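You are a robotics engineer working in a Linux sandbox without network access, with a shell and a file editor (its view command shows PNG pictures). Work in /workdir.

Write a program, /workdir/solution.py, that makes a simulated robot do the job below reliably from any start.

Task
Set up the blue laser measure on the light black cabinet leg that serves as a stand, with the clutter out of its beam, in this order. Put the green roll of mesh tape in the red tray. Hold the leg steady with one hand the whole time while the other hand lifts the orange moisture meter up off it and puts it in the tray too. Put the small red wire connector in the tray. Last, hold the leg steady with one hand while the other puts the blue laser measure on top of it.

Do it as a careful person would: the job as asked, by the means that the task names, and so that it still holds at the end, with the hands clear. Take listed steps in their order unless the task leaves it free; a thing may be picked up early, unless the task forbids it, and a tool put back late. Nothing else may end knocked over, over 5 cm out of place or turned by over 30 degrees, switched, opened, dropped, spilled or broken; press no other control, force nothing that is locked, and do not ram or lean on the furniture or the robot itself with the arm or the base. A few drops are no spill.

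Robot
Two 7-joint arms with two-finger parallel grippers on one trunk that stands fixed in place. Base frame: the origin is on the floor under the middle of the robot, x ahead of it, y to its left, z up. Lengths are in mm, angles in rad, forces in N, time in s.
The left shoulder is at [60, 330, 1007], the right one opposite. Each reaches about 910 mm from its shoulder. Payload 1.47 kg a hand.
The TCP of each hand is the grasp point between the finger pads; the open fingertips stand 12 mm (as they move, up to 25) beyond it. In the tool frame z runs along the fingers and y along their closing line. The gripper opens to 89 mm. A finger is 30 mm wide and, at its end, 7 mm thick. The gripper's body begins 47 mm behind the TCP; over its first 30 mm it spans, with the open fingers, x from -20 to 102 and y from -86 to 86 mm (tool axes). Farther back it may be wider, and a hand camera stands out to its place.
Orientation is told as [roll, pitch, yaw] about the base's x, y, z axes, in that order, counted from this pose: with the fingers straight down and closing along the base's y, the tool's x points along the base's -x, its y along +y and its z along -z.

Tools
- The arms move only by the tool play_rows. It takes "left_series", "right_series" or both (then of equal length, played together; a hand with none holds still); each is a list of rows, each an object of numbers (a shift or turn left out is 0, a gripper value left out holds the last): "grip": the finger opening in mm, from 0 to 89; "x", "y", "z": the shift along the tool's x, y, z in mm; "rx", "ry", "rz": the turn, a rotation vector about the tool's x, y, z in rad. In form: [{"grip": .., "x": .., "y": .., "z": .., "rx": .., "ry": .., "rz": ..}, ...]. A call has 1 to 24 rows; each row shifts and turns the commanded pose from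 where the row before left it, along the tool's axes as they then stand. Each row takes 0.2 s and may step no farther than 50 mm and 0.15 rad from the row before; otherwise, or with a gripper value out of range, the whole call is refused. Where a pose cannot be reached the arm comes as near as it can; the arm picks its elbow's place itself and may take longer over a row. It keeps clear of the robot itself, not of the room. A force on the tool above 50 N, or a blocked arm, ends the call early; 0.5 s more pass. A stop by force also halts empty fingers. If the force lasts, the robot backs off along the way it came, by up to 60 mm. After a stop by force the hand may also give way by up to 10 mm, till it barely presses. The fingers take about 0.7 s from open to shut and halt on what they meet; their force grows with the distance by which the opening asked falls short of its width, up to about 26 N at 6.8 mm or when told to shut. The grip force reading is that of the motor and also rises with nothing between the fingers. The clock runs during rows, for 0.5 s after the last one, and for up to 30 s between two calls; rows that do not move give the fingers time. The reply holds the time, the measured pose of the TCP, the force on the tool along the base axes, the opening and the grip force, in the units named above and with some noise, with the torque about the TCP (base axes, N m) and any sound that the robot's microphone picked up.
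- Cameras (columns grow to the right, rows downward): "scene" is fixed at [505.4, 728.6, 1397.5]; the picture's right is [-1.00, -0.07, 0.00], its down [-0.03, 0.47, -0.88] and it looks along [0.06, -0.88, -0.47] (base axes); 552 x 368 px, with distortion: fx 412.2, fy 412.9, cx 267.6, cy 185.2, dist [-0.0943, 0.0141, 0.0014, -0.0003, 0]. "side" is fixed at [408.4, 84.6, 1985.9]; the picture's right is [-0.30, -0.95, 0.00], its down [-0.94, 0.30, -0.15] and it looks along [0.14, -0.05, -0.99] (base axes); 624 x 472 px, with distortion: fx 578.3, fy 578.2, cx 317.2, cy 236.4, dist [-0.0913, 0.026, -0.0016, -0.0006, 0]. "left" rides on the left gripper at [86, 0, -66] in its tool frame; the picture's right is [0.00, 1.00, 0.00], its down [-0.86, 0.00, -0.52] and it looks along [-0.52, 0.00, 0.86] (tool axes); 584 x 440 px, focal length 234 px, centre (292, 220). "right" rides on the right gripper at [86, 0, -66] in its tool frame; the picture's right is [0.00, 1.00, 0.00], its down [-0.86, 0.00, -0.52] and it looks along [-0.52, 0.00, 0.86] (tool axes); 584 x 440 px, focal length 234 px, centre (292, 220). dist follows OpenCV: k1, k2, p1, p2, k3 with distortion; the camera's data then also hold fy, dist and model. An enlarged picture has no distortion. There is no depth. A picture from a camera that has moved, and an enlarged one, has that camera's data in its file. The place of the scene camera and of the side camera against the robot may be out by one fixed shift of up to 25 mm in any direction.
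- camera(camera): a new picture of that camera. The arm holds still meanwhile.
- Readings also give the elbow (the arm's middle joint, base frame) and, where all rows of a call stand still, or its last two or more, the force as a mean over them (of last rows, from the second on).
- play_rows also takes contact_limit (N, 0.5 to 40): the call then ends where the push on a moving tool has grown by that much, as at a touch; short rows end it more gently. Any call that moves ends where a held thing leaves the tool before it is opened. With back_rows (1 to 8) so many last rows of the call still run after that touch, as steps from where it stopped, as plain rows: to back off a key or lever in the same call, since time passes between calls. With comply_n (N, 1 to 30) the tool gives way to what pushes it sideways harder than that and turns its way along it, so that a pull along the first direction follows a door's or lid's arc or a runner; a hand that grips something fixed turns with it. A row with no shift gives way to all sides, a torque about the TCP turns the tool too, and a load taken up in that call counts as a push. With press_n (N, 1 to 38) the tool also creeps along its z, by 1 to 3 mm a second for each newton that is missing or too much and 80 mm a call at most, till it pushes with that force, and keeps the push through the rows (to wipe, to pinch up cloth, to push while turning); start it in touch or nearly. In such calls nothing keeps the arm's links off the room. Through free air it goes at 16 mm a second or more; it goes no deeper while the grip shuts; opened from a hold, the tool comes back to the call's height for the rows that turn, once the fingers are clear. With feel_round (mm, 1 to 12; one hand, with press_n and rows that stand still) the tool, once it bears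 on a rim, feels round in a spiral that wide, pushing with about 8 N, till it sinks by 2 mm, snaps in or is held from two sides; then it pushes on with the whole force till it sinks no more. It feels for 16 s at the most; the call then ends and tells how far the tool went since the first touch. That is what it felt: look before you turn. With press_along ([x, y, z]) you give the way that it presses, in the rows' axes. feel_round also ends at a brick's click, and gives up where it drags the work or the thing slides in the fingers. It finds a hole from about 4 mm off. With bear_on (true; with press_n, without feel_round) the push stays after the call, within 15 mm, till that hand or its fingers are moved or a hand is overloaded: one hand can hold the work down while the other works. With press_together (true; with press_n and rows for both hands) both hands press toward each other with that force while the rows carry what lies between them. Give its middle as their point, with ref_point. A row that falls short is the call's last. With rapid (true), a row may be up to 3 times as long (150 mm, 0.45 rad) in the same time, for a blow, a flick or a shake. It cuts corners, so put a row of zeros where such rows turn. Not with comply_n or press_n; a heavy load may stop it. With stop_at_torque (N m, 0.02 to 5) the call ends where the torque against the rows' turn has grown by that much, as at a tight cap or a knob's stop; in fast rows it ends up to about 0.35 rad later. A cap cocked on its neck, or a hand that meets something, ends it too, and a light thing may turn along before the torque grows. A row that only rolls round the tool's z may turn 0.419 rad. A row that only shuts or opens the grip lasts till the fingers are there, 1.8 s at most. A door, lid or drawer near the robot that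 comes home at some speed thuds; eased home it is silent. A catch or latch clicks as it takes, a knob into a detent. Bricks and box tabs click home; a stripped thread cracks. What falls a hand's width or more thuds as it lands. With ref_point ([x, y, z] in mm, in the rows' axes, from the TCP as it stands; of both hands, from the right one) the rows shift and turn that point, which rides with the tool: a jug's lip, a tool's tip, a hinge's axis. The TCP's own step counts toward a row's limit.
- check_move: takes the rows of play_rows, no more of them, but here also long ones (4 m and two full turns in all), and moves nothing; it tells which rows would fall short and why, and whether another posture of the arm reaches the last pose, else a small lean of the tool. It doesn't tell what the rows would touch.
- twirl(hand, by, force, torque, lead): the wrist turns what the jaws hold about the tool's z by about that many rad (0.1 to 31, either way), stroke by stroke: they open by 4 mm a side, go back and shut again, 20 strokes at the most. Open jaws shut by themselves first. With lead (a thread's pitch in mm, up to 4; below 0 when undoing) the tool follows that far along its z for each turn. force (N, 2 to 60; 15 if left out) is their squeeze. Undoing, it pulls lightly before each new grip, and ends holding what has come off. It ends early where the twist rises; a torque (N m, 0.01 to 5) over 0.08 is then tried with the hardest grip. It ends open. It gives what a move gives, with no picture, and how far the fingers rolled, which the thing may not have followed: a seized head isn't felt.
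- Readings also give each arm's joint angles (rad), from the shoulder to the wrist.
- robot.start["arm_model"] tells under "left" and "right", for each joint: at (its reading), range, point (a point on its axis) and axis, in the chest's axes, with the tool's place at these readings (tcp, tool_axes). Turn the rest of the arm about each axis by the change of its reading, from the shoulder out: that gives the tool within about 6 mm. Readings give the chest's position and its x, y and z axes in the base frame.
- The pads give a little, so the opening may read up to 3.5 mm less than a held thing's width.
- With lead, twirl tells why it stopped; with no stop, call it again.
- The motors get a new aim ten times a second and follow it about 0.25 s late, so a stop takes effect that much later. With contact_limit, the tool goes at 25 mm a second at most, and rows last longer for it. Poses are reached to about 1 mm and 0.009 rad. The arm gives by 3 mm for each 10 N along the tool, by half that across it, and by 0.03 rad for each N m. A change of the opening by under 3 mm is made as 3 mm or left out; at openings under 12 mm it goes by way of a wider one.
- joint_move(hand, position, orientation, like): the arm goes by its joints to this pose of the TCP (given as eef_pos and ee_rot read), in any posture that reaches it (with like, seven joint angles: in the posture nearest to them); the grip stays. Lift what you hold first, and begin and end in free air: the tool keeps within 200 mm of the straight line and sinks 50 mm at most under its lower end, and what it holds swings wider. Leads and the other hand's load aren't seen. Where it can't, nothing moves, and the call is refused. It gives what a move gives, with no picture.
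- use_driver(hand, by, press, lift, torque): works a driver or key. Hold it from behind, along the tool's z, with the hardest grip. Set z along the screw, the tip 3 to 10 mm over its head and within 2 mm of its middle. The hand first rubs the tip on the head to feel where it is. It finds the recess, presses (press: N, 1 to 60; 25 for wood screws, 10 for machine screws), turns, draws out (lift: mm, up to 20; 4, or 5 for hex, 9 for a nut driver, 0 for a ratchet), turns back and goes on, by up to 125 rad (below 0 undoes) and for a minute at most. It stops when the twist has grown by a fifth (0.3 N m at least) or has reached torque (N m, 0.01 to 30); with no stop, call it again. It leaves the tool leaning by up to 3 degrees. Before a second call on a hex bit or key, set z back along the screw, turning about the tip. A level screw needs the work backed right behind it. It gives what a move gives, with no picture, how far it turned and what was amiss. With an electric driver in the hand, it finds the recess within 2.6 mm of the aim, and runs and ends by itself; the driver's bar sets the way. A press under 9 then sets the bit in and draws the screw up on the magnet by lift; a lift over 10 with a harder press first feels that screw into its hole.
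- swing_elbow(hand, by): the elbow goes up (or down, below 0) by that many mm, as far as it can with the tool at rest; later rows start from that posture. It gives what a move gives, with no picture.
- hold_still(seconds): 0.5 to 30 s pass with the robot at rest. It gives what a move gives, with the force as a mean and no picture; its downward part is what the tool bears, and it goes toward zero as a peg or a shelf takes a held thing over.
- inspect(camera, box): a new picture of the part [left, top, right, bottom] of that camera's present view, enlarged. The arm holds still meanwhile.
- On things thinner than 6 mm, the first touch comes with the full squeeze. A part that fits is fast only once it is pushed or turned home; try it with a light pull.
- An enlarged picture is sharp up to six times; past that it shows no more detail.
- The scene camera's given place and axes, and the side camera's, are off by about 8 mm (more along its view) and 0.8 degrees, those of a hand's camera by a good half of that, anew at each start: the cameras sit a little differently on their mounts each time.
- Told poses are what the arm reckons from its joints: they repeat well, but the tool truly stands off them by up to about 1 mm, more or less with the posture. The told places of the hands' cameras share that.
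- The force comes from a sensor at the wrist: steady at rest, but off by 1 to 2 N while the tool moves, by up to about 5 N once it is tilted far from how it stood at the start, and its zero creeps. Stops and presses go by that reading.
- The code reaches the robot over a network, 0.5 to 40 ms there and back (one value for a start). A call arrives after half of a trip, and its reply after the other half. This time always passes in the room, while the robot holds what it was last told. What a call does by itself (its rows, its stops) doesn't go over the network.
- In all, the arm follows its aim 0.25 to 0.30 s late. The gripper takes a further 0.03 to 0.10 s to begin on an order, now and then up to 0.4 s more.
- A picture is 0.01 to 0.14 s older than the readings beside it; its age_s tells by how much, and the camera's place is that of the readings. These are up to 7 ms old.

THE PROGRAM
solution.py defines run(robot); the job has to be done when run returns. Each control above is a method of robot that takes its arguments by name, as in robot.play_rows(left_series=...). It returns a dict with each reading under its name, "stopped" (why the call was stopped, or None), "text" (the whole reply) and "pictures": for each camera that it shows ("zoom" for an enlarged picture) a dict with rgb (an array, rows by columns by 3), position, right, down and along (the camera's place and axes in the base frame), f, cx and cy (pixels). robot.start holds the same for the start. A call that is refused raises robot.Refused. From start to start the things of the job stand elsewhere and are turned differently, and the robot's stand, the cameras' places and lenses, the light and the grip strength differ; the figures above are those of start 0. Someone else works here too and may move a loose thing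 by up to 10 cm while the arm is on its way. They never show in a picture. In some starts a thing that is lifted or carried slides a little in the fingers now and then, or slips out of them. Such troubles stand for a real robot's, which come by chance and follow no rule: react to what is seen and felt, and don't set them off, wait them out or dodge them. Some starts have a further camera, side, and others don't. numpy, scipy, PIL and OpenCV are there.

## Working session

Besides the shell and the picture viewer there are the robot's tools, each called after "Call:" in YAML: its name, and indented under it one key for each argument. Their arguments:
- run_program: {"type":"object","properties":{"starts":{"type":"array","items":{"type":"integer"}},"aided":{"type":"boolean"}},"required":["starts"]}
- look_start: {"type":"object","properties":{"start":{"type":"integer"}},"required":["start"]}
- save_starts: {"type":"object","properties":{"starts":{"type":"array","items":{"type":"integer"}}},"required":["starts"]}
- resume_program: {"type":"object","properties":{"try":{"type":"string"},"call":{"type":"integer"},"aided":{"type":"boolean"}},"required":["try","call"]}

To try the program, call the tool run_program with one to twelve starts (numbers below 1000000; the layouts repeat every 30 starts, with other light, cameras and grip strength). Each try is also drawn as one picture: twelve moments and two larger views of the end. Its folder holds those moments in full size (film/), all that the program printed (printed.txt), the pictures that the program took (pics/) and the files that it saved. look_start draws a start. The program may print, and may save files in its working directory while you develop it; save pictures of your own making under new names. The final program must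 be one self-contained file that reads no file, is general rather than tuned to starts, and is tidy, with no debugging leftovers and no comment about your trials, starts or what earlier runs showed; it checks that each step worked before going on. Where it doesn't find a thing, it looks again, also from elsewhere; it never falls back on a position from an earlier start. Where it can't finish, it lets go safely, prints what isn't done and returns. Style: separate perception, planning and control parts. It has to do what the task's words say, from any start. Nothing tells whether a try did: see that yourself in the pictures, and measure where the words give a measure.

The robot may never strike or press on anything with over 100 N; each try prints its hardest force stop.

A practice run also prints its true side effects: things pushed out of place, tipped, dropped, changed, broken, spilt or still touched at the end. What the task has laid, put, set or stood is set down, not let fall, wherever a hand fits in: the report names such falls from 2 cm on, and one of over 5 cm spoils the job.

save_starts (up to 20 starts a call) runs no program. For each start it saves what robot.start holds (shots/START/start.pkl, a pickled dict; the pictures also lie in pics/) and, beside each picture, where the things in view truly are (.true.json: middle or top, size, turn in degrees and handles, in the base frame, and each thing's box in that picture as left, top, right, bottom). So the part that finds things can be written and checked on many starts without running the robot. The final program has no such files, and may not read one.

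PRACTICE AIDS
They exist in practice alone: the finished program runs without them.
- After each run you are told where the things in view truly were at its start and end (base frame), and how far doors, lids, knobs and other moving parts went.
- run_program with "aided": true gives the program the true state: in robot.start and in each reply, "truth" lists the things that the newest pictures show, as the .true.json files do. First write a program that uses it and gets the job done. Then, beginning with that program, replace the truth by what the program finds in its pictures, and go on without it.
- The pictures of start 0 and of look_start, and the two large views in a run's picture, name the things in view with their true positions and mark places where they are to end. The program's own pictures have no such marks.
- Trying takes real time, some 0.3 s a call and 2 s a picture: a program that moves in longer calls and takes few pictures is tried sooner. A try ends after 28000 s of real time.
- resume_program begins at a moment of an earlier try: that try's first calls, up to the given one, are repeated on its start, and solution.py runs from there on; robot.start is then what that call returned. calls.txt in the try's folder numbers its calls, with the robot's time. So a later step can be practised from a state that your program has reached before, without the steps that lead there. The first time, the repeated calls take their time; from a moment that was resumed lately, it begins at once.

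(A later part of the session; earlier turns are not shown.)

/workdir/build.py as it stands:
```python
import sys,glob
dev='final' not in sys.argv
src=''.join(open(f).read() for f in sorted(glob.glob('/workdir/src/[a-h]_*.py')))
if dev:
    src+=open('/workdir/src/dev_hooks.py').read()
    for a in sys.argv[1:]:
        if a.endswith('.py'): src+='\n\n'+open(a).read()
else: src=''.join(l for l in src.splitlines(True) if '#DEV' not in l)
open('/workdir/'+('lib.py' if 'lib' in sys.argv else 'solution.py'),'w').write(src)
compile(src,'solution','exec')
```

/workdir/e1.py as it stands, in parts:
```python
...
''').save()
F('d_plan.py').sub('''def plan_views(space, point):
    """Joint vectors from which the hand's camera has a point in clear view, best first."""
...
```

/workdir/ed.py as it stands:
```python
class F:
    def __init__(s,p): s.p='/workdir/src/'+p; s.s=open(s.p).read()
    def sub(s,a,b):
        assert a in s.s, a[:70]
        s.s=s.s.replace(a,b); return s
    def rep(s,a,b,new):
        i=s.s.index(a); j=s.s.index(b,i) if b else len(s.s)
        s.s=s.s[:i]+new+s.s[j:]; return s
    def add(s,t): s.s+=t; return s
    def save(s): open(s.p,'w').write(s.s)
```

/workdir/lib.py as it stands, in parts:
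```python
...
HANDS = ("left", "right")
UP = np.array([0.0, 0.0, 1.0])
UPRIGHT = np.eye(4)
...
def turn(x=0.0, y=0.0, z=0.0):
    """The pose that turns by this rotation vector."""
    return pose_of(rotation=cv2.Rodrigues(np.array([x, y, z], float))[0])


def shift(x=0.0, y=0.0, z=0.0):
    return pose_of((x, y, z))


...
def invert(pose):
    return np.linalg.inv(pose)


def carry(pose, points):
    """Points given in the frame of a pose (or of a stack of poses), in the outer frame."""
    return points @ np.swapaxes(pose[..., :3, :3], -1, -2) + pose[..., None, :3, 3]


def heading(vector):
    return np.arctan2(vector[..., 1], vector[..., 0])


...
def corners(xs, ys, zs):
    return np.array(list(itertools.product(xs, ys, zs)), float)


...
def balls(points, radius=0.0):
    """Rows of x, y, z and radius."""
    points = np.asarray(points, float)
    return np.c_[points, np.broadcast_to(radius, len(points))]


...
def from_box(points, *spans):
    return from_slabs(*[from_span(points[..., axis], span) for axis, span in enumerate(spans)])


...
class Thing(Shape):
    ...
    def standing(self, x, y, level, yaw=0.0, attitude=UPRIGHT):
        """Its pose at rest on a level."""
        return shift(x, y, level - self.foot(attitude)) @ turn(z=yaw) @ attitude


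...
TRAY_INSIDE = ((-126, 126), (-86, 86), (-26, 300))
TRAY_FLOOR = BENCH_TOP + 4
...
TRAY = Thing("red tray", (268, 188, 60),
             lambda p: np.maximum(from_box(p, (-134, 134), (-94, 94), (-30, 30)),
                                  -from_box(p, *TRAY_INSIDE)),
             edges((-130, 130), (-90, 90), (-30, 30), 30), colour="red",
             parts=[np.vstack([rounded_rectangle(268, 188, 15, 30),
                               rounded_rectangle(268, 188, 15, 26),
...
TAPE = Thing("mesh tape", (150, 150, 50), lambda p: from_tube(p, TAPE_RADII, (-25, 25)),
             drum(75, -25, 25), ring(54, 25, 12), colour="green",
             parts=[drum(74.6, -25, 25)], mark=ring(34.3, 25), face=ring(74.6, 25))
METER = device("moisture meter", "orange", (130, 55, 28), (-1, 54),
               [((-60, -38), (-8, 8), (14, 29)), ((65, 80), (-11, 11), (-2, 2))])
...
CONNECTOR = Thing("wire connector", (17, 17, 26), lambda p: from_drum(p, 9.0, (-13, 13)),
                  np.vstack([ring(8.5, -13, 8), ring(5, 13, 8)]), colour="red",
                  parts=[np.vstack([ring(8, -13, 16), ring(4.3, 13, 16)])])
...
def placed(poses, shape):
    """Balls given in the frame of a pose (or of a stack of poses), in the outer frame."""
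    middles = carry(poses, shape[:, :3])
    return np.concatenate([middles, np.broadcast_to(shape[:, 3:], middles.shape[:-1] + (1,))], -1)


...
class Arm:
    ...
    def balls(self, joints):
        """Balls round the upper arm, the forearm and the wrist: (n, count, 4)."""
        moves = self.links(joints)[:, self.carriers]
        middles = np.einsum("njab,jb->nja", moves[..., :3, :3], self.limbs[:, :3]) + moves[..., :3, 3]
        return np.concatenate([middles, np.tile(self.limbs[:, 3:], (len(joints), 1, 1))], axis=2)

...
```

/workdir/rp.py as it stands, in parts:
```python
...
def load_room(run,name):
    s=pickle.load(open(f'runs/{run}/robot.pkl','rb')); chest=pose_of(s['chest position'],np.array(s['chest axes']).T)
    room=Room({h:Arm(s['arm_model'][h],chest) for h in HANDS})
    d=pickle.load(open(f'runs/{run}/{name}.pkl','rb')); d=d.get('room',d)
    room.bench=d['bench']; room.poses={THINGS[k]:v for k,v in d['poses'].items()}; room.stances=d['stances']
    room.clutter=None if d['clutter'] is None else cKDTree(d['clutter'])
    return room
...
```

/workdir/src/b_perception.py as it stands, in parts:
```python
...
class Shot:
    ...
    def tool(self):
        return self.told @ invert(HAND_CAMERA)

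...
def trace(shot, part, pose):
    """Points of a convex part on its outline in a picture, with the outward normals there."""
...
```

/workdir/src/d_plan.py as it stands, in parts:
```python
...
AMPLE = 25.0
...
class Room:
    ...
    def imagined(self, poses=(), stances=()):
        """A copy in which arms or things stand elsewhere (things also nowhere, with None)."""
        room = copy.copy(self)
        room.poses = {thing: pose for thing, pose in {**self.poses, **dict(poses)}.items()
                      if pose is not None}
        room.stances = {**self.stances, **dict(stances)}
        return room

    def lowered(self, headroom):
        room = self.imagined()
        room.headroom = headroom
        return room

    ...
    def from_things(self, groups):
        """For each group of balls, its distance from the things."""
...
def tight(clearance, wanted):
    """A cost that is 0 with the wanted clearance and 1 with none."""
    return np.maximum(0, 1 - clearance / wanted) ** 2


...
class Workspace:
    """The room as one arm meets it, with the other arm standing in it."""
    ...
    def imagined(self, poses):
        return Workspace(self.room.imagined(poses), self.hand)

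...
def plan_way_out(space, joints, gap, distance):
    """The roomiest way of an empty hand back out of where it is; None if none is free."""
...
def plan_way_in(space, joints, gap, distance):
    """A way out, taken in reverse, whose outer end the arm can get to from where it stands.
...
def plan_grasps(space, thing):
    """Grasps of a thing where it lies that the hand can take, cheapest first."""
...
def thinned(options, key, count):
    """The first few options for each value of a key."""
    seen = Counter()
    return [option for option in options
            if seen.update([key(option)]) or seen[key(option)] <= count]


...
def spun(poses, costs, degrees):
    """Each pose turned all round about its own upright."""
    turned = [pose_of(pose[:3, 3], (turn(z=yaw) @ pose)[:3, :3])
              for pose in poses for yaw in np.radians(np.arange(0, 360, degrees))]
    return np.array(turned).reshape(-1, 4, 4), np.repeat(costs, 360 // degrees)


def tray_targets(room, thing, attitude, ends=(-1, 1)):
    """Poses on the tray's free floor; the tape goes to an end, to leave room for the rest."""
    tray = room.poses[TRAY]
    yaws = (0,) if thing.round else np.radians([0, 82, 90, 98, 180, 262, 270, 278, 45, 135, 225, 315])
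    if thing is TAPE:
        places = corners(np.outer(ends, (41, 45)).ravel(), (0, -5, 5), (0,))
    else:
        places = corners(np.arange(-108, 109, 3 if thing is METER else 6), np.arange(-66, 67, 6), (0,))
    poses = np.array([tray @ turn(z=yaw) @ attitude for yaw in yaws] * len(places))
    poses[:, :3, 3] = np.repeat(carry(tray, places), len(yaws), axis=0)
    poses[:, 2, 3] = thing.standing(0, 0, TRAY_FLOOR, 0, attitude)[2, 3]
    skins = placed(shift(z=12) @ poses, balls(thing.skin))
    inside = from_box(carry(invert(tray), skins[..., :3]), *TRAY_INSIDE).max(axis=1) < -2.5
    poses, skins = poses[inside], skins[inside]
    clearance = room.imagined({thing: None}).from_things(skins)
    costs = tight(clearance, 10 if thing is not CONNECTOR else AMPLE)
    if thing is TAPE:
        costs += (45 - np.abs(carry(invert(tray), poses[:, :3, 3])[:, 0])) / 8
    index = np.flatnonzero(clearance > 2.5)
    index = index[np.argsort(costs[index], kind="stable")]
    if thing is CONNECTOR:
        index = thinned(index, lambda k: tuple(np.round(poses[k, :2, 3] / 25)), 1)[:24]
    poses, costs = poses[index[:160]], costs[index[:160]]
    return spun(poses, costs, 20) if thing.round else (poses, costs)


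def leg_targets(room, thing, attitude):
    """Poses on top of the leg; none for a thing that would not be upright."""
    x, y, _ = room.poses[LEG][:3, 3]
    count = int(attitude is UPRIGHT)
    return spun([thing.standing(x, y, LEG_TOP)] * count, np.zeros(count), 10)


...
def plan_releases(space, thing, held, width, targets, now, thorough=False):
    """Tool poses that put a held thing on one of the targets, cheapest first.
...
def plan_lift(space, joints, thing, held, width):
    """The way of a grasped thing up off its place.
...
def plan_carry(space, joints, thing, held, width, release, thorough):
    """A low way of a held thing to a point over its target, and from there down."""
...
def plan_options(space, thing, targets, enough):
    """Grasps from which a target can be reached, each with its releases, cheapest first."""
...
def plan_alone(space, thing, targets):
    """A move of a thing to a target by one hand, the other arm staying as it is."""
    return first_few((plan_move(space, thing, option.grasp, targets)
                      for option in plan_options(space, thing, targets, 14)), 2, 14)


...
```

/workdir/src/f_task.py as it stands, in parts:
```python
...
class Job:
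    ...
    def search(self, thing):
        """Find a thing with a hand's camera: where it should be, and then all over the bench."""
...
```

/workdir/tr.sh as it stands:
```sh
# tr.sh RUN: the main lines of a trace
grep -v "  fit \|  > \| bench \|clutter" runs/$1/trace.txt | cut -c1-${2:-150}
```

```bash
cd /workdir; bash tr.sh 027_start19 170 | sed -n '/===== laser/,$p' | head -48; echo; echo ---- 26;  bash tr.sh 027_start26 150 | sed -n '/===== wire/,$p' | grep -v "spot tray\|delivery\|in hand" | head -40
```

```text
206.5|  33 ===== laser measure
206.5|  35 PLAN 5 l 2.7(g1.1 t24 x45 o28|d0.8 sh0 cl14) hold 0.7 spare 23 slope 11
221.3|  35       spot leg r50 none
232.7|  36 SETBACK the laser measure is not where it was
236.0|  36 PLAN 6 l 1.8(g0.8 t24 x34 o28|d1.0 sh0 cl14) None
248.8|  37 gripped laser measure 54.90 55
249.9|  37 in hand laser measure 0.99 0.79 1 [-0.3  0.2 -0.5] [-0.3 -0.3  0. ] s59 err [ 0.3 -0.2 -0. ]
249.9|  37 delivery 0.98 short 0 cl 14.40 [ 620.7   85.7 1005. ]
252.3|  37 SETBACK the laser measure slipped out of the fingers
255.2|  37       spot measure l60 [814.6 374.9 905. ] 163 up 1 sup 0.96 view 1.00 moved 5.30 err [-0.4 -0.1 -0. ]
257.5|  38 PLAN 7 l 1.8(g0.8 t12 x32 o28|d1.0 sh0 cl10) None
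264.1|  38 SETBACK the laser measure is not where it was
267.6|  39 PLAN 8 l 1.8(g0.8 t12 x32 o28|d1.0 sh0 cl10) None
274.3|  39 SETBACK the laser measure is not where it was
277.8|  40 PLAN 9 l 1.8(g0.8 t12 x32 o28|d1.0 sh0 cl10) None
284.5|  40 SETBACK the laser measure is not where it was
288.0|  41 PLAN 10 l 1.8(g0.8 t12 x32 o28|d1.0 sh0 cl10) None
295.4|  41 SETBACK the laser measure is not where it was
299.7|  42 PLAN 11 l 1.8(g0.8 t12 x32 o28|d1.0 sh0 cl10) None
306.6|  42 SETBACK the laser measure is not where it was
310.1|  43 PLAN 12 l 1.8(g0.8 t12 x32 o28|d1.0 sh0 cl10) None
317.6|  43 SETBACK the laser measure is not where it was
322.1|  44 PLAN 13 l 1.8(g0.8 t12 x32 o28|d1.0 sh0 cl10) None
329.8|  44 SETBACK the laser measure is not where it was
334.0|  45 PLAN 14 l 1.8(g0.8 t12 x32 o28|d1.0 sh0 cl10) None
341.8|  45 SETBACK the laser measure is not where it was
346.1|  46 PLAN 15 l 1.9(g0.8 t12 x32 o28|d1.0 sh0 cl10) None
353.6|  46 SETBACK the laser measure is not where it was
357.9|  47 PLAN 16 l 1.8(g0.8 t12 x32 o28|d1.0 sh0 cl10) None
365.5|  47 SETBACK the laser measure is not where it was
369.8|  48 PLAN 17 l 1.9(g0.8 t12 x32 o28|d1.1 sh0 cl10) None
377.3|  48 SETBACK the laser measure is not where it was
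381.6|  49 PLAN 18 l 1.9(g0.8 t12 x32 o28|d1.1 sh0 cl10) None
388.3|  49 SETBACK the laser measure is not where it was
391.8|  50 PLAN 19 l 1.9(g0.8 t12 x32 o28|d1.1 sh0 cl10) None
398.6|  50 SETBACK the laser measure is not where it was
402.2|  51 PLAN 20 l 1.9(g0.8 t12 x32 o28|d1.0 sh0 cl10) None
409.2|  51 SETBACK the laser measure is not where it was
409.2|  51 STOP it went wrong too often

---- 26
168.6|  28 ===== wire connector
168.6|  29 PLAN 4 none
168.6|  48 PLAN 5 l 22.1(g0.9 t30 x24 o28|d0.2 sh0 cl7) None
196.6|  48       spot leg l41 none
200.1|  48 gripped wire connector 13.10 18
210.5|  48 set down True [-0.1 -0.2  0.4]
217.7|  48       spot leg l44 [743.3  33.7 940. ] 0 up 1 sup 0.65 view 0.97 moved 3.53 err [ 2.3 -3.3 -0. ]
217.7|  48       spot connector l44 [667.2 118.9 903. ] -0 up 1 sup 0.65 view 1.00 moved 0.67 err [ 0.2  0.9 -0. ]
220.0|  51 PLAN 6 none
220.0|  93 PLAN 7 l 21.7(g0.6 t0 x19 o28|d0.1 sh0 cl7) None
257.6|  94       spot leg l48 [740.   33.4 940. ] 0 up 1 sup 0.69 view 0.66 moved 1.31 err [-1.  -3.6  0. ]
257.6|  94       spot connector l48 [666.9 118.4 903. ] -0 up 1 sup 0.74 view 1.00 moved 0.25 err [-0.1  0.4 -0. ]
260.2|  94       spot leg l49 none
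263.2|  94 gripped wire connector 15.40 18
264.4|  94       spot leg l50 [738.5  32.3 940. ] 0 up 1 sup 0.68 view 0.72 moved 2.08 err [-2.5 -4.7 -0. ]
267.3|  94       spot leg l51 none
270.6|  94 set down True [ 0.4 -0.1  0. ]
278.3|  94       spot leg l52 [743.2  33.8 940. ] -0 up 1 sup 0.73 view 0.96 moved 4.88 err [ 2.2 -3.2 -0. ]
280.8|  96 PLAN 8 none
280.8| 139 PLAN 9 l 21.7(g0.6 t0 x19 o28|d0.1 sh0 cl7) None
314.4| 139       spot leg l55 [740.8  34.4 940. ] -0 up 1 sup 0.76 view 0.98 moved 2.49 err [-0.2 -2.6  0. ]
316.9| 139       spot leg l56 [740.   33.3 940. ] 0 up 1 sup 0.70 view 0.63 moved 1.27 err [-1.  -3.7  0. ]
319.4| 139       spot leg l57 none
322.3| 139 gripped wire connector 14.40 18
323.5| 139       spot leg l58 [738.7  32.  940. ] 0 up 1 sup 0.66 view 0.71 moved 3.09 err [-2.3 -5.  -0. ]
329.8| 139 set down True [ 0.2 -0.2 -0.1]
340.0| 143 PLAN 10 none
340.0| 191 PLAN 11 l 21.7(g0.6 t0 x19 o28|d0.1 sh0 cl7) None
376.1| 191       spot leg l64 [740.2  33.2 940. ] 0 up 1 sup 0.68 view 0.65 moved 1.35 err [-0.8 -3.8  0. ]
378.6| 191       spot leg l65 none
381.3| 191 gripped wire connector 14.40 18
382.4| 191       spot leg l66 [738.6  32.7 940. ] 0 up 1 sup 0.53 view 0.72 moved 2.47 err [-2.4 -4.3 -0. ]
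387.6| 191 set down True [ 0.7 -0.3 -0.5]
395.4| 191       spot leg l68 [743.1  33.5 940. ] -0 up 1 sup 0.63 view 0.96 moved 4.70 err [ 2.1 -3.5 -0. ]
397.7| 194 PLAN 12 none
397.7| 240 PLAN 13 l 21.7(g0.6 t0 x19 o28|d0.1 sh0 cl7) None
435.4| 240       spot leg l72 [740.1  33.3 940. ] -0 up 1 sup 0.65 view 0.70 moved 1.12 err [-0.9 -3.7  0. ]
438.0| 240       spot leg l73 none
441.2| 240 gripped wire connector 14.40 18
442.4| 240       spot leg l74 [738.7  32.9 940. ] -0 up 1 sup 0.55 view 0.71 moved 1.76 err [-2.3 -4.1 -0. ]
```

```bash
cd /workdir; echo ---- 21;  bash tr.sh 027_start21 150 | grep  "PLAN\|=====\|set down\|SETB" | head -60; echo --- 44; grep -v "  fit \| bench \|clutter" runs/027_start44/trace.txt | cut -c1-190 | sed -n '/=====/,$p' | head -40; sed -n 316,342p src/f_task.py
```

```text
---- 21
 30.3|  17 ===== mesh tape
 30.3|  18 PLAN 1 r 1.3(g0.5 t0 x53 o28|d0.7 sh0 cl9) None
 71.7|  19 set down True [-0.4  0.2  0.4]
 79.8|  19 ===== moisture meter
 79.8|  24 PLAN 2 r 3.7(g1.6 t12 x56 o28|d1.1 sh0 cl3) hold 0.8 spare 28 slope 11
128.0|  25 set down True [ 0.2 -0.3  0.9]
146.6|  25 ===== wire connector
146.6|  28 PLAN 3 none
146.6|  94 PLAN 4 l 21.7(g0.6 t0 x19 o28|d0.1 sh0 cl7) None
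199.4|  95 set down True [-0.1 -0.6  0.4]
214.4|  98 PLAN 5 none
214.4| 161 PLAN 6 l 21.7(g0.6 t0 x19 o28|d0.1 sh0 cl7) None
266.0| 162 set down True [ 0.1 -0.4  0.1]
280.3| 164 PLAN 7 none
280.3| 239 PLAN 8 l 21.7(g0.6 t0 x19 o28|d0.1 sh0 cl7) None
333.6| 240 set down True [ 0.2  0.1 -0.6]
347.4| 242 PLAN 9 none
347.4| 316 PLAN 10 l 21.7(g0.6 t0 x19 o28|d0.1 sh0 cl7) None
399.3| 317 set down True [-0.3 -0.3  0.3]
412.8| 320 PLAN 11 none
412.8| 402 PLAN 12 l 21.8(g0.6 t0 x19 o28|d0.1 sh0 cl7) None
467.0| 402 set down True [ 0.2 -0.  -0.3]
481.0| 406 PLAN 13 none
481.0| 475 PLAN 14 l 21.8(g0.6 t0 x19 o28|d0.1 sh0 cl7) None
533.8| 476 set down True [ 0.5  0.1 -0.2]
549.8| 479 PLAN 15 none
549.8| 558 PLAN 16 l 21.8(g0.6 t0 x19 o28|d0.1 sh0 cl7) None
603.1| 559 set down True [-0.4 -0.3 -1. ]
618.8| 562 PLAN 17 none
618.8| 641 PLAN 18 l 21.8(g0.6 t0 x19 o28|d0.1 sh0 cl7) None
672.6| 641 set down True [-0.  -0.4  0.1]
686.6| 645 PLAN 19 none
686.6| 730 PLAN 20 l 21.8(g0.6 t0 x19 o28|d0.1 sh0 cl7) None
740.2| 731 set down True [ 0.4 -0.1 -0.7]
754.4| 734 PLAN 21 none
754.4| 819 PLAN 22 l 21.8(g0.6 t0 x19 o28|d0.1 sh0 cl7) None
805.8| 820 set down True [-0.3  0.1  0. ]
821.5| 823 PLAN 23 none
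821.5| 890 PLAN 24 l 21.8(g0.6 t0 x19 o28|d0.1 sh0 cl7) None
874.4| 891 set down True [ 0.3  0.1 -0.2]
888.2| 895 PLAN 25 none
888.2| 980 PLAN 26 l 21.8(g0.6 t0 x19 o28|d0.1 sh0 cl7) None
941.2| 981 set down True [-0.  -0.4  0.7]
955.3| 984 PLAN 27 none
955.3|1071 PLAN 28 l 21.8(g0.6 t0 x19 o28|d0.1 sh0 cl7) None
1008.4|1072 set down True [ 0.1 -0.6 -0.2]
1022.5|1075 PLAN 29 l 2.5(g0.7 t15 x22 o28|d1.8 sh0 cl5) None
1051.3|1076 set down True [-0.1  0.   0.2]
1060.4|1077 ===== laser measure
1060.4|1080 PLAN 30 l 3.6(g1.0 t34 x34 o28|d1.1 sh0 cl6) hold 0.7 spare 14 slope 15
1100.9|1081 set down True [-0.6 -0.5 -0.3]
--- 44
 28.9|  18 ===== mesh tape
 28.9|  19 PLAN 1 r 2.0(g0.6 t0 x53 o28|d1.4 sh0 cl3) None
 48.1|  19   > r play_ 1 [ 221.4 -533.4 1056.9] F [-0.1  0.2 -0.2] g 72.00   
 49.6|  19   > r joint 0 [ 459.6 -449.1 1095.3] F [-0.1  0.1 -0.5] g 72.00  dq 0.01  
 52.1|  19   > r joint 0 [ 695.4 -366.7 1013.6] F [-0.4  0.2  0. ] g 72.00  dq 0.01  
 55.4|  19   > r play_ 6 [ 697.7 -366.4  968. ] F [-0.2  0.2 -0.4] g 72.00   
 55.4|  20       spot tape r14 [ 723.6 -412.7  915. ] -0 up 1 sup 0.69 view 0.83 moved 0.43 err [-0.4 -1.7 -1. ]
 57.9|  20   > r play_ 6 [ 696.6 -366.2  924.6] F [-0.5  0.1  0.1] g 72.00   
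 57.9|  20       spot tape r15 none
 59.1|  20   > r hold_ 0 [ 696.9 -366.2  924. ] F [-0.4  0.3 -0.2] g 72.00   
 59.1|  20       spot tape r16 [ 722.9 -411.7  915. ] -0 up 1 sup 0.59 view 0.56 moved 1.26 err [-1.1 -0.7 -1. ]
 61.8|  20   > r play_ 9 [ 697.1 -366.3  924.9] F [-0.2  0.   2.3] g 44.90   
 61.8|  20 gripped mesh tape 44.90 44
 62.6|  20   > r play_ 1 [ 696.9 -366.4  925.2] F [ 8.  -0.6 -1.5] g 44.90   
 63.7|  20   > r play_ 7 [ 695.6 -367.   925.6] F [ 2.5 -1.3 -0.2] g 44.90  stopped in row 3 (right hand): the force on the tool changed by as much as was asked; the commanded pose now l 
 63.7|  20 SETBACK the right hand was stopped: stopped in row 3 (right hand): the force on the tool changed by as much as was asked; the commanded pose now lies on the row's line, as far alo
 63.7|  20 in hand mesh tape 0.81 0.49 1 [ 0.1 -0.2  1.8] [ 0.8 -0.2 -1.7] s17 err [ 0.2 -0.   1.8]
 63.7|  22 SETBACK there is no way to set the mesh tape down
 63.7|  22 in hand mesh tape 0.80 0.50 1 [ 0.1 -0.   0. ] [-0.   0.1 -4.1] s18 err [0.3 0.1 1.8]
 63.7|  24 SETBACK there is no way to set the mesh tape down
 63.7|  24 in hand mesh tape 0.81 0.50 1 [-0.1 -0.  -0. ] [ 0. -0. -1.] s19 err [0.3 0.1 1.8]
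 63.7|  26 SETBACK there is no way to set the mesh tape down
 63.7|  26 in hand mesh tape 0.83 0.50 1 [-0.  0.  0.] [ 0.  -0.  -0.4] s20 err [0.2 0.1 1.8]
 63.7|  28 SETBACK there is no way to set the mesh tape down
 63.7|  28 in hand mesh tape 0.83 0.50 1 [ 0. -0.  0.] [-0. -0. -0.] s21 err [0.2 0.1 1.8]
 63.7|  30 SETBACK there is no way to set the mesh tape down
 63.7|  30 in hand mesh tape 0.82 0.50 1 [-0. -0. -0.] [0.  0.  0.1] s22 err [ 0.2 -0.9  1.8]
 63.7|  31 SETBACK there is no way to set the mesh tape down
 63.7|  31 in hand mesh tape 0.83 0.50 1 [-0.  0.  0.] [-0. -0. -0.] s23 err [ 0.2 -0.9  1.8]
 63.7|  33 SETBACK there is no way to set the mesh tape down
 63.7|  33 in hand mesh tape 0.83 0.50 1 [ 0. -0. -0.] [0.  0.  0.1] s24 err [ 0.1 -0.9  1.8]
 63.7|  35 SETBACK there is no way to set the mesh tape down
 63.7|  35 in hand mesh tape 0.81 0.49 1 [0. 0. 0.] [ 0.  -0.1  3.7] s25 err [ 0.1 -0.8  1.8]
 63.7|  37 SETBACK there is no way to set the mesh tape down
 63.7|  37 in hand mesh tape 0.82 0.50 1 [ 0. -0. -0.] [-0.1  0.1 -2.7] s26 err [ 0.1 -0.8  1.8]
 63.7|  39 SETBACK there is no way to set the mesh tape down
 63.7|  39 in hand mesh tape 0.83 0.50 1 [-0.  0. -0.] [ 0.   0.  -0.6] s27 err [ 0.1 -0.7  1.8]
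 63.7|  41 SETBACK there is no way to set the mesh tape down
 63.7|  41 in hand mesh tape 0.82 0.50 1 [-0.  0.  0.] [ 0.  -0.  -0.6] s28 err [ 0.  -0.7  1.8]
 63.7|  43 SETBACK there is no way to set the mesh tape down
            self.park(hold.hand)

    def pick(self, plan, thing, planned):
        grasp, hand = plan.grasp, plan.grasp.hand
        self.approach(grasp, plan.way_in, thing, planned)
        gap = self.driver.squeeze(hand, grasp.width)
        note('gripped', thing.name, gap, grasp.width)  #DEV
        if not -8 < gap - grasp.width < (8 if thing.round else 3):
            self.driver.let_go(hand, grasp.opening)
            self.lookout.lost.add(thing)
            self.lookout.fallen.update({thing} & {CONNECTOR})
            raise Setback(f"the fingers missed the {thing.name}")
        self.lookout.load = SimpleNamespace(hand=hand, thing=thing, held=grasp.held, width=gap,
                                            origin=self.room.poses.pop(thing))
        self.trails[hand] = []
        off = self.driver.tool(hand) @ invert(grasp.tool)
        try:
            self.convey([off @ pose for pose in plan.lift.waypoints], step=5, contact_limit=15)
        except Setback:
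            if not (plan.lift.slides and self.lookout.load):
                raise
            self.work_loose()

    def work_loose(self):
        """Draw a load that is wedged by the wall toward the bench's front, rocking it."""
        load, driver, front = self.lookout.load, self.driver, -self.room.bench[:3, 1]
        start = driver.tool(load.hand)
```

```bash
cd /workdir; awk '$1+0>=257 && $1+0<=275' runs/027_start19/trace.txt | grep -v "  > " | cut -c1-150; cat src/dev_hooks.py | sed -n 1,60p | cut -c1-260; cat rp.py
```

```text
257.5|  37       fit tray s61,s62 [ 504.  -145.7  920. ] 133 up 1 sup 0.52 view 0.67 moved 1.59 err [-2.   0.3  0. ]
257.5|  37       fit leg s61,s62 [622.5  86.4 940. ] -0 up 1 sup 0.81 view 0.63 moved 1.90 err [1.5 1.4 0. ]
257.5|  37       fit tape s61,s62 [ 530.3 -182.5  919. ] 13 up 1 sup 0.87 view 0.66 moved 1.71 err [-1.7 -0.5  0. ]
257.5|  37       fit meter s61,s62 [455.  -82.6 908. ] -130 up 1 sup 0.86 view 1.00 moved 0.52 err [-0.8 -0.4 -0. ]
257.5|  37       fit measure s61,s62 [819.6 380.9 905. ] 162 up 1 sup 0.77 view 1.00 moved 7.71 err [ 4.6  5.9 -0. ]
257.5|  38 PLAN 7 l 1.8(g0.8 t12 x32 o28|d1.0 sh0 cl10) None
261.7|  38       fit measure l63 [814.5 375.1 905. ] 163 up 1 sup 0.99 view 1.00 moved 7.64 err [-0.5  0.1 -0. ]
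262.9|  38       fit measure l64 [814.4 375.  905. ] 163 up 1 sup 0.99 view 1.00 moved 0.19 err [-0.6 -0.  -0. ]
264.1|  38 SETBACK the laser measure is not where it was
267.6|  38       fit tray s65,s66 [ 504.  -145.8  920. ] 133 up 1 sup 0.54 view 0.66 moved 1.60 err [-2.   0.2  0. ]
267.6|  38       fit leg s65,s66 [622.6  86.2 940. ] -0 up 1 sup 0.85 view 0.63 moved 2.00 err [1.6 1.2 0. ]
267.6|  38       fit tape s65,s66 [ 530.3 -182.5  919. ] 13 up 1 sup 0.86 view 0.66 moved 1.73 err [-1.7 -0.5  0. ]
267.6|  38       fit meter s65,s66 [455.  -82.7 908. ] -130 up 1 sup 0.84 view 1.00 moved 0.58 err [-0.8 -0.4 -0. ]
267.6|  38       fit measure s65,s66 [819.5 380.9 905. ] 162 up 1 sup 0.78 view 1.00 moved 7.85 err [ 4.5  5.9 -0. ]
267.6|  39 PLAN 8 l 1.8(g0.8 t12 x32 o28|d1.0 sh0 cl10) None
272.0|  39       fit measure l67 [814.5 375.1 905. ] 163 up 1 sup 0.97 view 1.00 moved 7.74 err [-0.5  0.1 -0. ]
273.1|  39       fit measure l68 [814.4 375.  905. ] 163 up 1 sup 0.99 view 1.00 moved 0.10 err [-0.6  0.  -0. ]
274.3|  39 SETBACK the laser measure is not where it was


import pickle, time, re
np.set_printoptions(precision=1, suppress=True, linewidth=220)
DEV = SimpleNamespace(n=0, shots=0, file=None, truth={}, t0=time.time(), clock=0, robot=None)
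TRUE = {TRAY: 'punch list tray', TAPE: 'mesh tape', METER: 'moisture meter', LASER: 'laser measure', CONNECTOR: 'wire connector', LEG: 'cabinet leg'}
def note(*a):
    if DEV.file:
        print('%5.1f|%4.0f' % (DEV.clock, time.process_time()), *[('%.2f' % x if isinstance(x, (float, np.floating)) else x) for x in a], file=DEV.file, flush=True)
def start_trace(robot):
    DEV.file = open('trace.txt', 'w')
    pickle.dump({k: robot.start[k] for k in ('arm_model', 'chest position', 'chest axes')}, open('robot.pkl', 'wb'))
    def picture(self, camera):
        reply = self.robot.camera(camera=camera); DEV.raw = reply.get('truth')
        return reply['pictures'][camera]
    Driver.picture = picture; DEV.raw = robot.start.get('truth')
def true_pose(thing):
    raw = DEV.raw
    if isinstance(raw, dict): raw = raw.get('things')
    for t in raw or ():
        if t['name'] == TRUE[thing] and 'centre' in t:
            return shift(*t['centre']) @ turn(z=np.radians(t['yaw'])) @ shift(-7.5 if thing is METER else 0)
def trace_call(driver, control, arguments, reply):
    DEV.n += 1; DEV.clock = reply['clock']
    h = arguments.get('hand') or ('left' if 'left_series' in arguments else 'right')
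    rows = arguments.get(h + '_series', [])
    extra = [l for l in reply['text'].split('\n') if l.strip() and not l.startswith(('left_', 'right_', 'chest', 'clock')) and 'joints allow a turn' not in l and not l.startswith('stopped')]
    dq = ' dq %.2f' % np.abs(driver.joints(h) - arguments['like']).max() if 'like' in arguments else ''
    note('  >', h[0], control[:5], len(rows), driver.tool(h)[:3, 3], 'F', np.array(reply[h + '_wrist_force']), 'g', driver.gap(h), dq, (reply['stopped'] or '')[:110], ' '.join(extra)[:260])
def dump_room(room):
    return dict(bench=room.bench, poses={k.name: v for k, v in room.poses.items()}, stances=dict(room.stances), clutter=None if room.clutter is None else room.clutter.data)
def keep_shot(job, shot, picture):
    DEV.shots += 1; shot.number = DEV.shots; DEV.room = job.room
    shot.truth = {k: true_pose(k) for k in TRUE}
    pickle.dump(dict(camera=shot.camera, picture=picture, mounts=dict(job.mounts), gap=shot.gap, bodies=shot.bodies, things={k.name: v for k, v in shot.things.items()}, truth={k.name: v for k, v in shot.truth.items()}, load=job.load and job.load.thing.name, ro
def off_truth(shot, thing, pose):
    t = shot.truth[thing]
    return '' if t is None else 'err %s' % (pose - t)[:3, 3]
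def note_sight(job, what, thing, shots, found):
    old = job.room.poses.get(thing)
    note('     ', what, thing.name.split()[-1], ','.join(s.camera[0] + str(s.number) for s in shots), *(('none',) if found is None else (found.pose[:3, 3], '%.0f' % np.degrees(heading(found.pose[:, 0])), 'up %.0f' % found.pose[2, 2], 'sup', found.support, 'vie
def note_clutter(room):
    if room.clutter is not None:
        p = carry(invert(room.bench), np.c_[room.clutter.data, np.zeros(room.clutter.n)])
        note('clutter', len(p), p.min(0)[:2], p.max(0)[:2])
def note_plan(p):
    DEV.plans = getattr(DEV, 'plans', 0) + 1
    pickle.dump(dump_room(DEV.room), open('p%02d.pkl' % DEV.plans, 'wb'))
    if not p: return note('PLAN', DEV.plans, 'none')
    if hasattr(p, 'touch'): return note('PLAN', DEV.plans, 'drag', p.touch.hand, p.slide[:2, 3], p.cost)
    g = p.grasp; d = p.delivery
    note('PLAN', DEV.plans, '%s %.1f(g%.1f t%.0f x%.0f o%d|d%.1f sh%d cl%.0f)' % (g.hand[0], p.cost, g.cost, np.degrees(np.arccos(-g.tool[2, 2])), length(g.held[:3, 3]), g.opening - g.width, d.cost, d.short, d.carry.clearance), p.hold and 'hold %.1f spare %.0f
"""offline helpers: load the room of a run's plan"""
import os, sys, pickle, time
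os.environ['OMP_NUM_THREADS']='1'
import subprocess; subprocess.run([sys.executable,'/workdir/build.py','lib'])
from lib import *
import lib
THINGS={t.name:t for t in TRUE}
def load_room(run,name):
    s=pickle.load(open(f'runs/{run}/robot.pkl','rb')); chest=pose_of(s['chest position'],np.array(s['chest axes']).T)
    room=Room({h:Arm(s['arm_model'][h],chest) for h in HANDS})
    d=pickle.load(open(f'runs/{run}/{name}.pkl','rb')); d=d.get('room',d)
    room.bench=d['bench']; room.poses={THINGS[k]:v for k,v in d['poses'].items()}; room.stances=d['stances']
    room.clutter=None if d['clutter'] is None else cKDTree(d['clutter'])
    return room
def load_shot(run,n):
    d=pickle.load(open(f'runs/{run}/s{n:03d}.pkl','rb'))
    s=Shot(d['camera'],d['picture'],d['mounts'],d['gap'],d['bodies'],{THINGS[k]:v for k,v in d['things'].items()})
    s.truth={THINGS[k]:v for k,v in d['truth'].items()}; s.number=n
    return s
```

```bash
cd /workdir; cat > q21.py <<'EOF'
from rp import *
for run,p in (('027_start26','p04'),('027_start21','p03'),('027_start21','p05')):
    room=load_room(run,p)
    T=room.poses[TRAY]
    print(run,p,{t.name:((invert(T)@q)[:3,3].round(0), round(np.degrees(heading((invert(T)@q)[:,0])))) for t,q in room.poses.items() if t in (TAPE,METER)})
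    tg=tray_targets(room,CONNECTOR,UPRIGHT)
    pl=np.unique(np.c_[carry(invert(T),tg[0][:,:3,3])[:,:2].round(0),tg[1].round(2)],axis=0); print(pl[np.argsort(pl[:,2])].tolist())
    for hand in HANDS:
        sp=Workspace(room,hand); gr=plan_grasps(sp,CONNECTOR)
        opts=plan_options(sp,CONNECTOR,tg,14)
        print(hand,len(gr),len(opts),[(round(np.degrees(o.grasp.kind[0])),o.grasp.kind[1],len(o.releases),round(o.cost,1)) for o in opts[:8]])
        bare=sp.imagined({CONNECTOR:None})
        for o in opts[:4]:
            g=o.grasp
            wi=plan_way_in(sp,g.joints,g.opening,90); lift=wi and plan_lift(bare,g.joints,CONNECTOR,g.held,g.width)
            print('  way_in',bool(wi),'lift',bool(lift))
            if lift:
                for r in plan_releases(bare,CONNECTOR,g.held,g.width,tg,sp.arm.tool(lift.path[-1]))[:5]:
                    c=plan_carry(bare,lift.path[-1],CONNECTOR,g.held,g.width,r,False)
                    print('     ',(invert(T)@r.target)[:2,3].round(0),r.short,round(r.cost,1),'carry',bool(c), c and [bool(plan_way_out(bare.imagined({CONNECTOR:r.target}),c.path[-1],g.width+s,70)) for s in (22,14,8)])
room=load_room('027_start44','p01'); print('tape in bench frame',(invert(room.bench)@room.poses[TAPE])[:3,3])
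EOF
python q21.py
```

```text
027_start26 p04 {'mesh tape': (array([46., -0., -1.]), -140), 'moisture meter': (array([-69.,  -3., -12.]), 90)}
[[42.0, 12.0, 0.27], [42.0, -12.0, 0.27], [54.0, 12.0, 0.32], [36.0, -12.0, 0.35], [-24.0, 66.0, 0.35], [-24.0, -66.0, 0.41], [-24.0, 60.0, 0.41], [-18.0, 66.0, 0.42], [-18.0, -66.0, 0.46], [42.0, -18.0, 0.48], [108.0, 66.0, 0.5], [108.0, -66.0, 0.53], [66.0, 0.0, 0.61], [30.0, 12.0, 0.62], [-30.0, 66.0, 0.62], [-108.0, 66.0, 0.64], [-24.0, -54.0, 0.66], [-12.0, -66.0, 0.7], [102.0, 66.0, 0.74], [-108.0, -66.0, 0.77], [-108.0, -6.0, 0.78], [-108.0, -30.0, 0.78], [-108.0, -36.0, 0.78], [-108.0, 6.0, 0.78]]
left 18 0 []
right 0 0 []
027_start21 p03 {'mesh tape': (array([43., -5., -1.]), -140), 'moisture meter': (array([-73.,  -7., -12.]), 90)}
[[54.0, 0.0, 0.27], [48.0, 6.0, 0.27], [-24.0, 66.0, 0.29], [36.0, -18.0, 0.31], [30.0, -12.0, 0.32], [54.0, 6.0, 0.36], [108.0, 66.0, 0.38], [-30.0, 66.0, 0.4], [108.0, 60.0, 0.44], [48.0, 12.0, 0.47], [-24.0, -66.0, 0.51], [-30.0, 48.0, 0.54], [108.0, -66.0, 0.62], [96.0, 66.0, 0.63], [108.0, 54.0, 0.69], [-6.0, 66.0, 0.76], [-18.0, -66.0, 0.79]]
left 80 0 []
right 93 0 []
027_start21 p05 {'mesh tape': (array([44., -5., -1.]), -140), 'moisture meter': (array([-73.,  -7., -12.]), 90)}
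[[54.0, 0.0, 0.27], [48.0, 6.0, 0.27], [-24.0, 66.0, 0.29], [36.0, -18.0, 0.33], [30.0, -12.0, 0.34], [54.0, 6.0, 0.35], [108.0, 66.0, 0.38], [-30.0, 66.0, 0.4], [108.0, 60.0, 0.46], [48.0, 12.0, 0.47], [-24.0, -66.0, 0.49], [-30.0, 48.0, 0.54], [108.0, -66.0, 0.64], [96.0, 66.0, 0.64], [108.0, 54.0, 0.71], [-6.0, 66.0, 0.74], [-18.0, -66.0, 0.76]]
left 81 0 []
right 95 0 []
tape in bench frame [-119.5  520.4   25. ]
```

```bash
cd /workdir; cat > e2.py <<'EOF'
from ed import F
F('d_plan.py').rep('def tray_targets(', 'def leg_targets(', '''def tray_targets(room, thing, attitude, ends=(-1, 1)):
    """Poses on the tray's free floor; the tape goes to an end, to leave room for the rest."""
    tray, around = room.poses[TRAY], room.imagined({thing: None})
    yaws = np.radians([0] if thing.round else [0, 82, 90, 98, 180, 262, 270, 278, 45, 135, 225, 315])
    places = corners(np.arange(-108, 109, 3), np.arange(-66, 67, 3 if thing.round else 6), (0,))
    if thing is TAPE:
        places = corners(np.outer(ends, (41, 45)).ravel(), (0, -5, 5), (0,))
    poses = np.array([tray @ turn(z=yaw) @ attitude for yaw in yaws] * len(places))
    poses[:, :3, 3] = np.repeat(carry(tray, places), len(yaws), axis=0)
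    poses[:, 2, 3] = thing.standing(0, 0, TRAY_FLOOR, 0, attitude)[2, 3]
    skins = placed(shift(z=12) @ poses, balls(thing.skin))
    inside = from_box(carry(invert(tray), skins[..., :3]), *TRAY_INSIDE).max(axis=1) < -2.5
    poses, skins = poses[inside], skins[inside]
    clearance = around.from_things(skins)
    costs = tight(clearance, 10)
    if thing is TAPE:
        costs += (45 - np.abs(carry(invert(tray), poses[:, :3, 3])[:, 0])) / 8
    if thing is CONNECTOR:
        costs += tight(around.from_things(placed(shift(z=24) @ poses, balls([0 * UP], 12))), AMPLE)
    index = np.flatnonzero(clearance > 2.5)
    index = index[np.argsort(costs[index], kind="stable")]
    if thing is CONNECTOR:
        index = thinned(index, lambda k: tuple(np.round(poses[k, :2, 3] / 25)), 1)[:24]
    poses, costs = poses[index[:160]], costs[index[:160]]
    return spun(poses, costs, 20) if thing.round else (poses, costs)


''').save()
EOF
python e2.py; cat > q22.py <<'EOF'
from rp import *
import glob,re
runs=sys.argv[1:]
for run in runs:
    tr=open(f'runs/{run}/trace.txt').read()
    m=re.search(r'===== wire connector.*?PLAN (\d+) (.*?)\n',tr,re.S)
    if not m: continue
    room=load_room(run,'p%02d'%int(m.group(1))).lowered(8)
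    T=room.poses[TRAY]; t0=time.time()
    tg=tray_targets(room,CONNECTOR,UPRIGHT)
    out=[]
    for hand in HANDS:
        p=plan_alone(Workspace(room,hand),CONNECTOR,tg)
        out.append(p and '%s %.1f t%.0f sh%d cl%.1f at %s'%(hand[0],p.cost,np.degrees(p.grasp.kind[0]),p.delivery.short,p.delivery.carry.clearance,(invert(T)@p.target)[:2,3].round(0)))
    print(run,'was',m.group(2)[:40],'|',out,'tape',(invert(T)@room.poses[TAPE])[:2,3].round(0),'%.0fs'%(time.time()-t0))
EOF
python q22.py $(ls runs | grep "^027_\|^020_")
```

```text
020_start0 was r 4.7(g0.6 t0 x19 o28|d3.8 sh5 cl2) None | ['l 2.4 t15 sh0 cl3.1 at [-48.   0.]', 'r 3.3 t0 sh0 cl2.3 at [-45.   6.]'] tape [-45.   5.] 6s
020_start13 was r 2.4(g0.7 t15 x22 o28|d1.7 sh0 cl5) Non | ['l 1.9 t0 sh0 cl4.9 at [45. -6.]', 'r 1.9 t0 sh0 cl4.9 at [45. -6.]'] tape [46. -5.] 3s
020_start14 was l 3.1(g0.8 t0 x19 o28|d2.2 sh0 cl4) None | ['l 2.4 t0 sh0 cl5.2 at [-45.  -6.]', 'r 3.3 t15 sh5 cl5.0 at [-45.  -6.]'] tape [-45.  -5.] 14s
020_start16 was l 2.4(g0.6 t0 x19 o28|d1.8 sh5 cl7) None | ['l 1.6 t0 sh0 cl5.4 at [45.  3.]', 'r 2.6 t15 sh5 cl4.8 at [45.  3.]'] tape [45.  4.] 5s
020_start18 was l 5.6(g1.1 t15 x22 o20|d4.5 sh14 cl3) No | ['l 2.6 t0 sh0 cl5.1 at [45. -0.]', None] tape [45.  1.] 1s
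020_start20 was r 4.1(g0.7 t15 x22 o28|d3.3 sh0 cl2) Non | ['l 4.4 t30 sh14 cl5.4 at [-45.   6.]', 'r 2.4 t15 sh0 cl4.0 at [-51.  -0.]'] tape [-45.   5.] 8s
020_start22 was none | ['l 4.5 t30 sh10 cl3.7 at [-48.  -6.]', None] tape [-47.  -5.] 1s
020_start23 was r 3.5(g0.7 t15 x22 o28|d2.2 sh0 cl4) Non | ['l 2.4 t0 sh0 cl5.1 at [-45.   0.]', 'r 3.0 t15 sh0 cl3.8 at [-48.  -6.]'] tape [-44.   1.] 3s
020_start25 was none | ['l 4.2 t30 sh10 cl3.6 at [42. -6.]', 'r 4.0 t30 sh10 cl3.8 at [42. -6.]'] tape [43. -6.] 2s
020_start28 was l 5.1(g0.7 t0 x19 o28|d4.3 sh14 cl2) Non | ['l 2.0 t0 sh0 cl5.4 at [45.  0.]', 'r 3.7 t15 sh5 cl4.6 at [45.  0.]'] tape [45.  1.] 3s
020_start29 was none | ['l 2.3 t0 sh0 cl4.9 at [-45.  -6.]', None] tape [-44.  -5.] 1s
020_start3 was l 2.5(g0.7 t15 x22 o28|d1.8 sh0 cl5) Non | ['l 1.7 t0 sh0 cl5.2 at [39. -3.]', 'r 2.4 t15 sh5 cl5.2 at [39. -3.]'] tape [40. -2.] 8s
027_start15 was l 3.0(g0.7 t15 x22 o28|d2.3 sh0 cl5) Non | ['l 2.9 t15 sh5 cl4.2 at [45.  6.]', 'r 5.8 t30 sh10 cl2.2 at [-36. -57.]'] tape [44.  5.] 3s
027_start17 was l 2.8(g0.7 t0 x19 o28|d2.1 sh5 cl6) None | ['l 1.8 t0 sh0 cl5.2 at [-45.   3.]', 'r 1.8 t0 sh0 cl5.2 at [-45.   3.]'] tape [-45.   4.] 3s
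027_start19 was l 2.4(g0.7 t15 x22 o28|d1.7 sh5 cl7) Non | ['l 2.5 t15 sh5 cl5.5 at [-45.   6.]', 'r 3.8 t15 sh5 cl2.3 at [-45.   6.]'] tape [-44.   5.] 7s
027_start21 was none | ['l 1.8 t0 sh0 cl5.0 at [42. -6.]', 'r 2.2 t0 sh0 cl5.0 at [42. -6.]'] tape [43. -5.] 5s
027_start24 was l 3.7(g1.2 t15 x22 o28|d2.2 sh0 cl5) Non | ['l 3.7 t15 sh5 cl5.6 at [45.  6.]', 'r 7.8 t42 sh14 cl3.2 at [45.  6.]'] tape [46.  5.] 7s
027_start26 was none | ['l 4.4 t30 sh10 cl3.4 at [45.  0.]', None] tape [46. -0.] 1s
027_start27 was l 2.4(g0.7 t15 x22 o28|d1.7 sh0 cl5) Non | ['l 2.0 t0 sh0 cl5.2 at [-45.  -6.]', 'r 2.4 t15 sh0 cl3.2 at [-39.  -3.]'] tape [-45.  -5.] 4s
027_start30 was r 2.6(g0.7 t15 x22 o28|d1.9 sh0 cl3) Non | ['l 2.3 t15 sh0 cl3.7 at [-51.  -0.]', 'r 3.4 t0 sh0 cl1.2 at [-45.   6.]'] tape [-45.   5.] 5s
027_start31 was l 5.1(g0.6 t0 x19 o28|d4.0 sh14 cl4) Non | ['l 2.1 t0 sh0 cl5.1 at [45.  3.]', 'r 2.6 t0 sh0 cl1.5 at [45.  3.]'] tape [44.  4.] 5s
027_start48 was l 5.6(g1.0 t0 x19 o20|d4.4 sh14 cl2) Non | ['l 2.7 t0 sh0 cl4.9 at [45. -3.]', None] tape [44. -2.] 1s
027_start50 was r 3.1(g0.7 t15 x22 o28|d2.3 sh0 cl5) Non | ['l 4.2 t30 sh10 cl3.3 at [45.  6.]', 'r 2.4 t15 sh0 cl3.8 at [42. -0.]'] tape [46.  7.] 8s
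```

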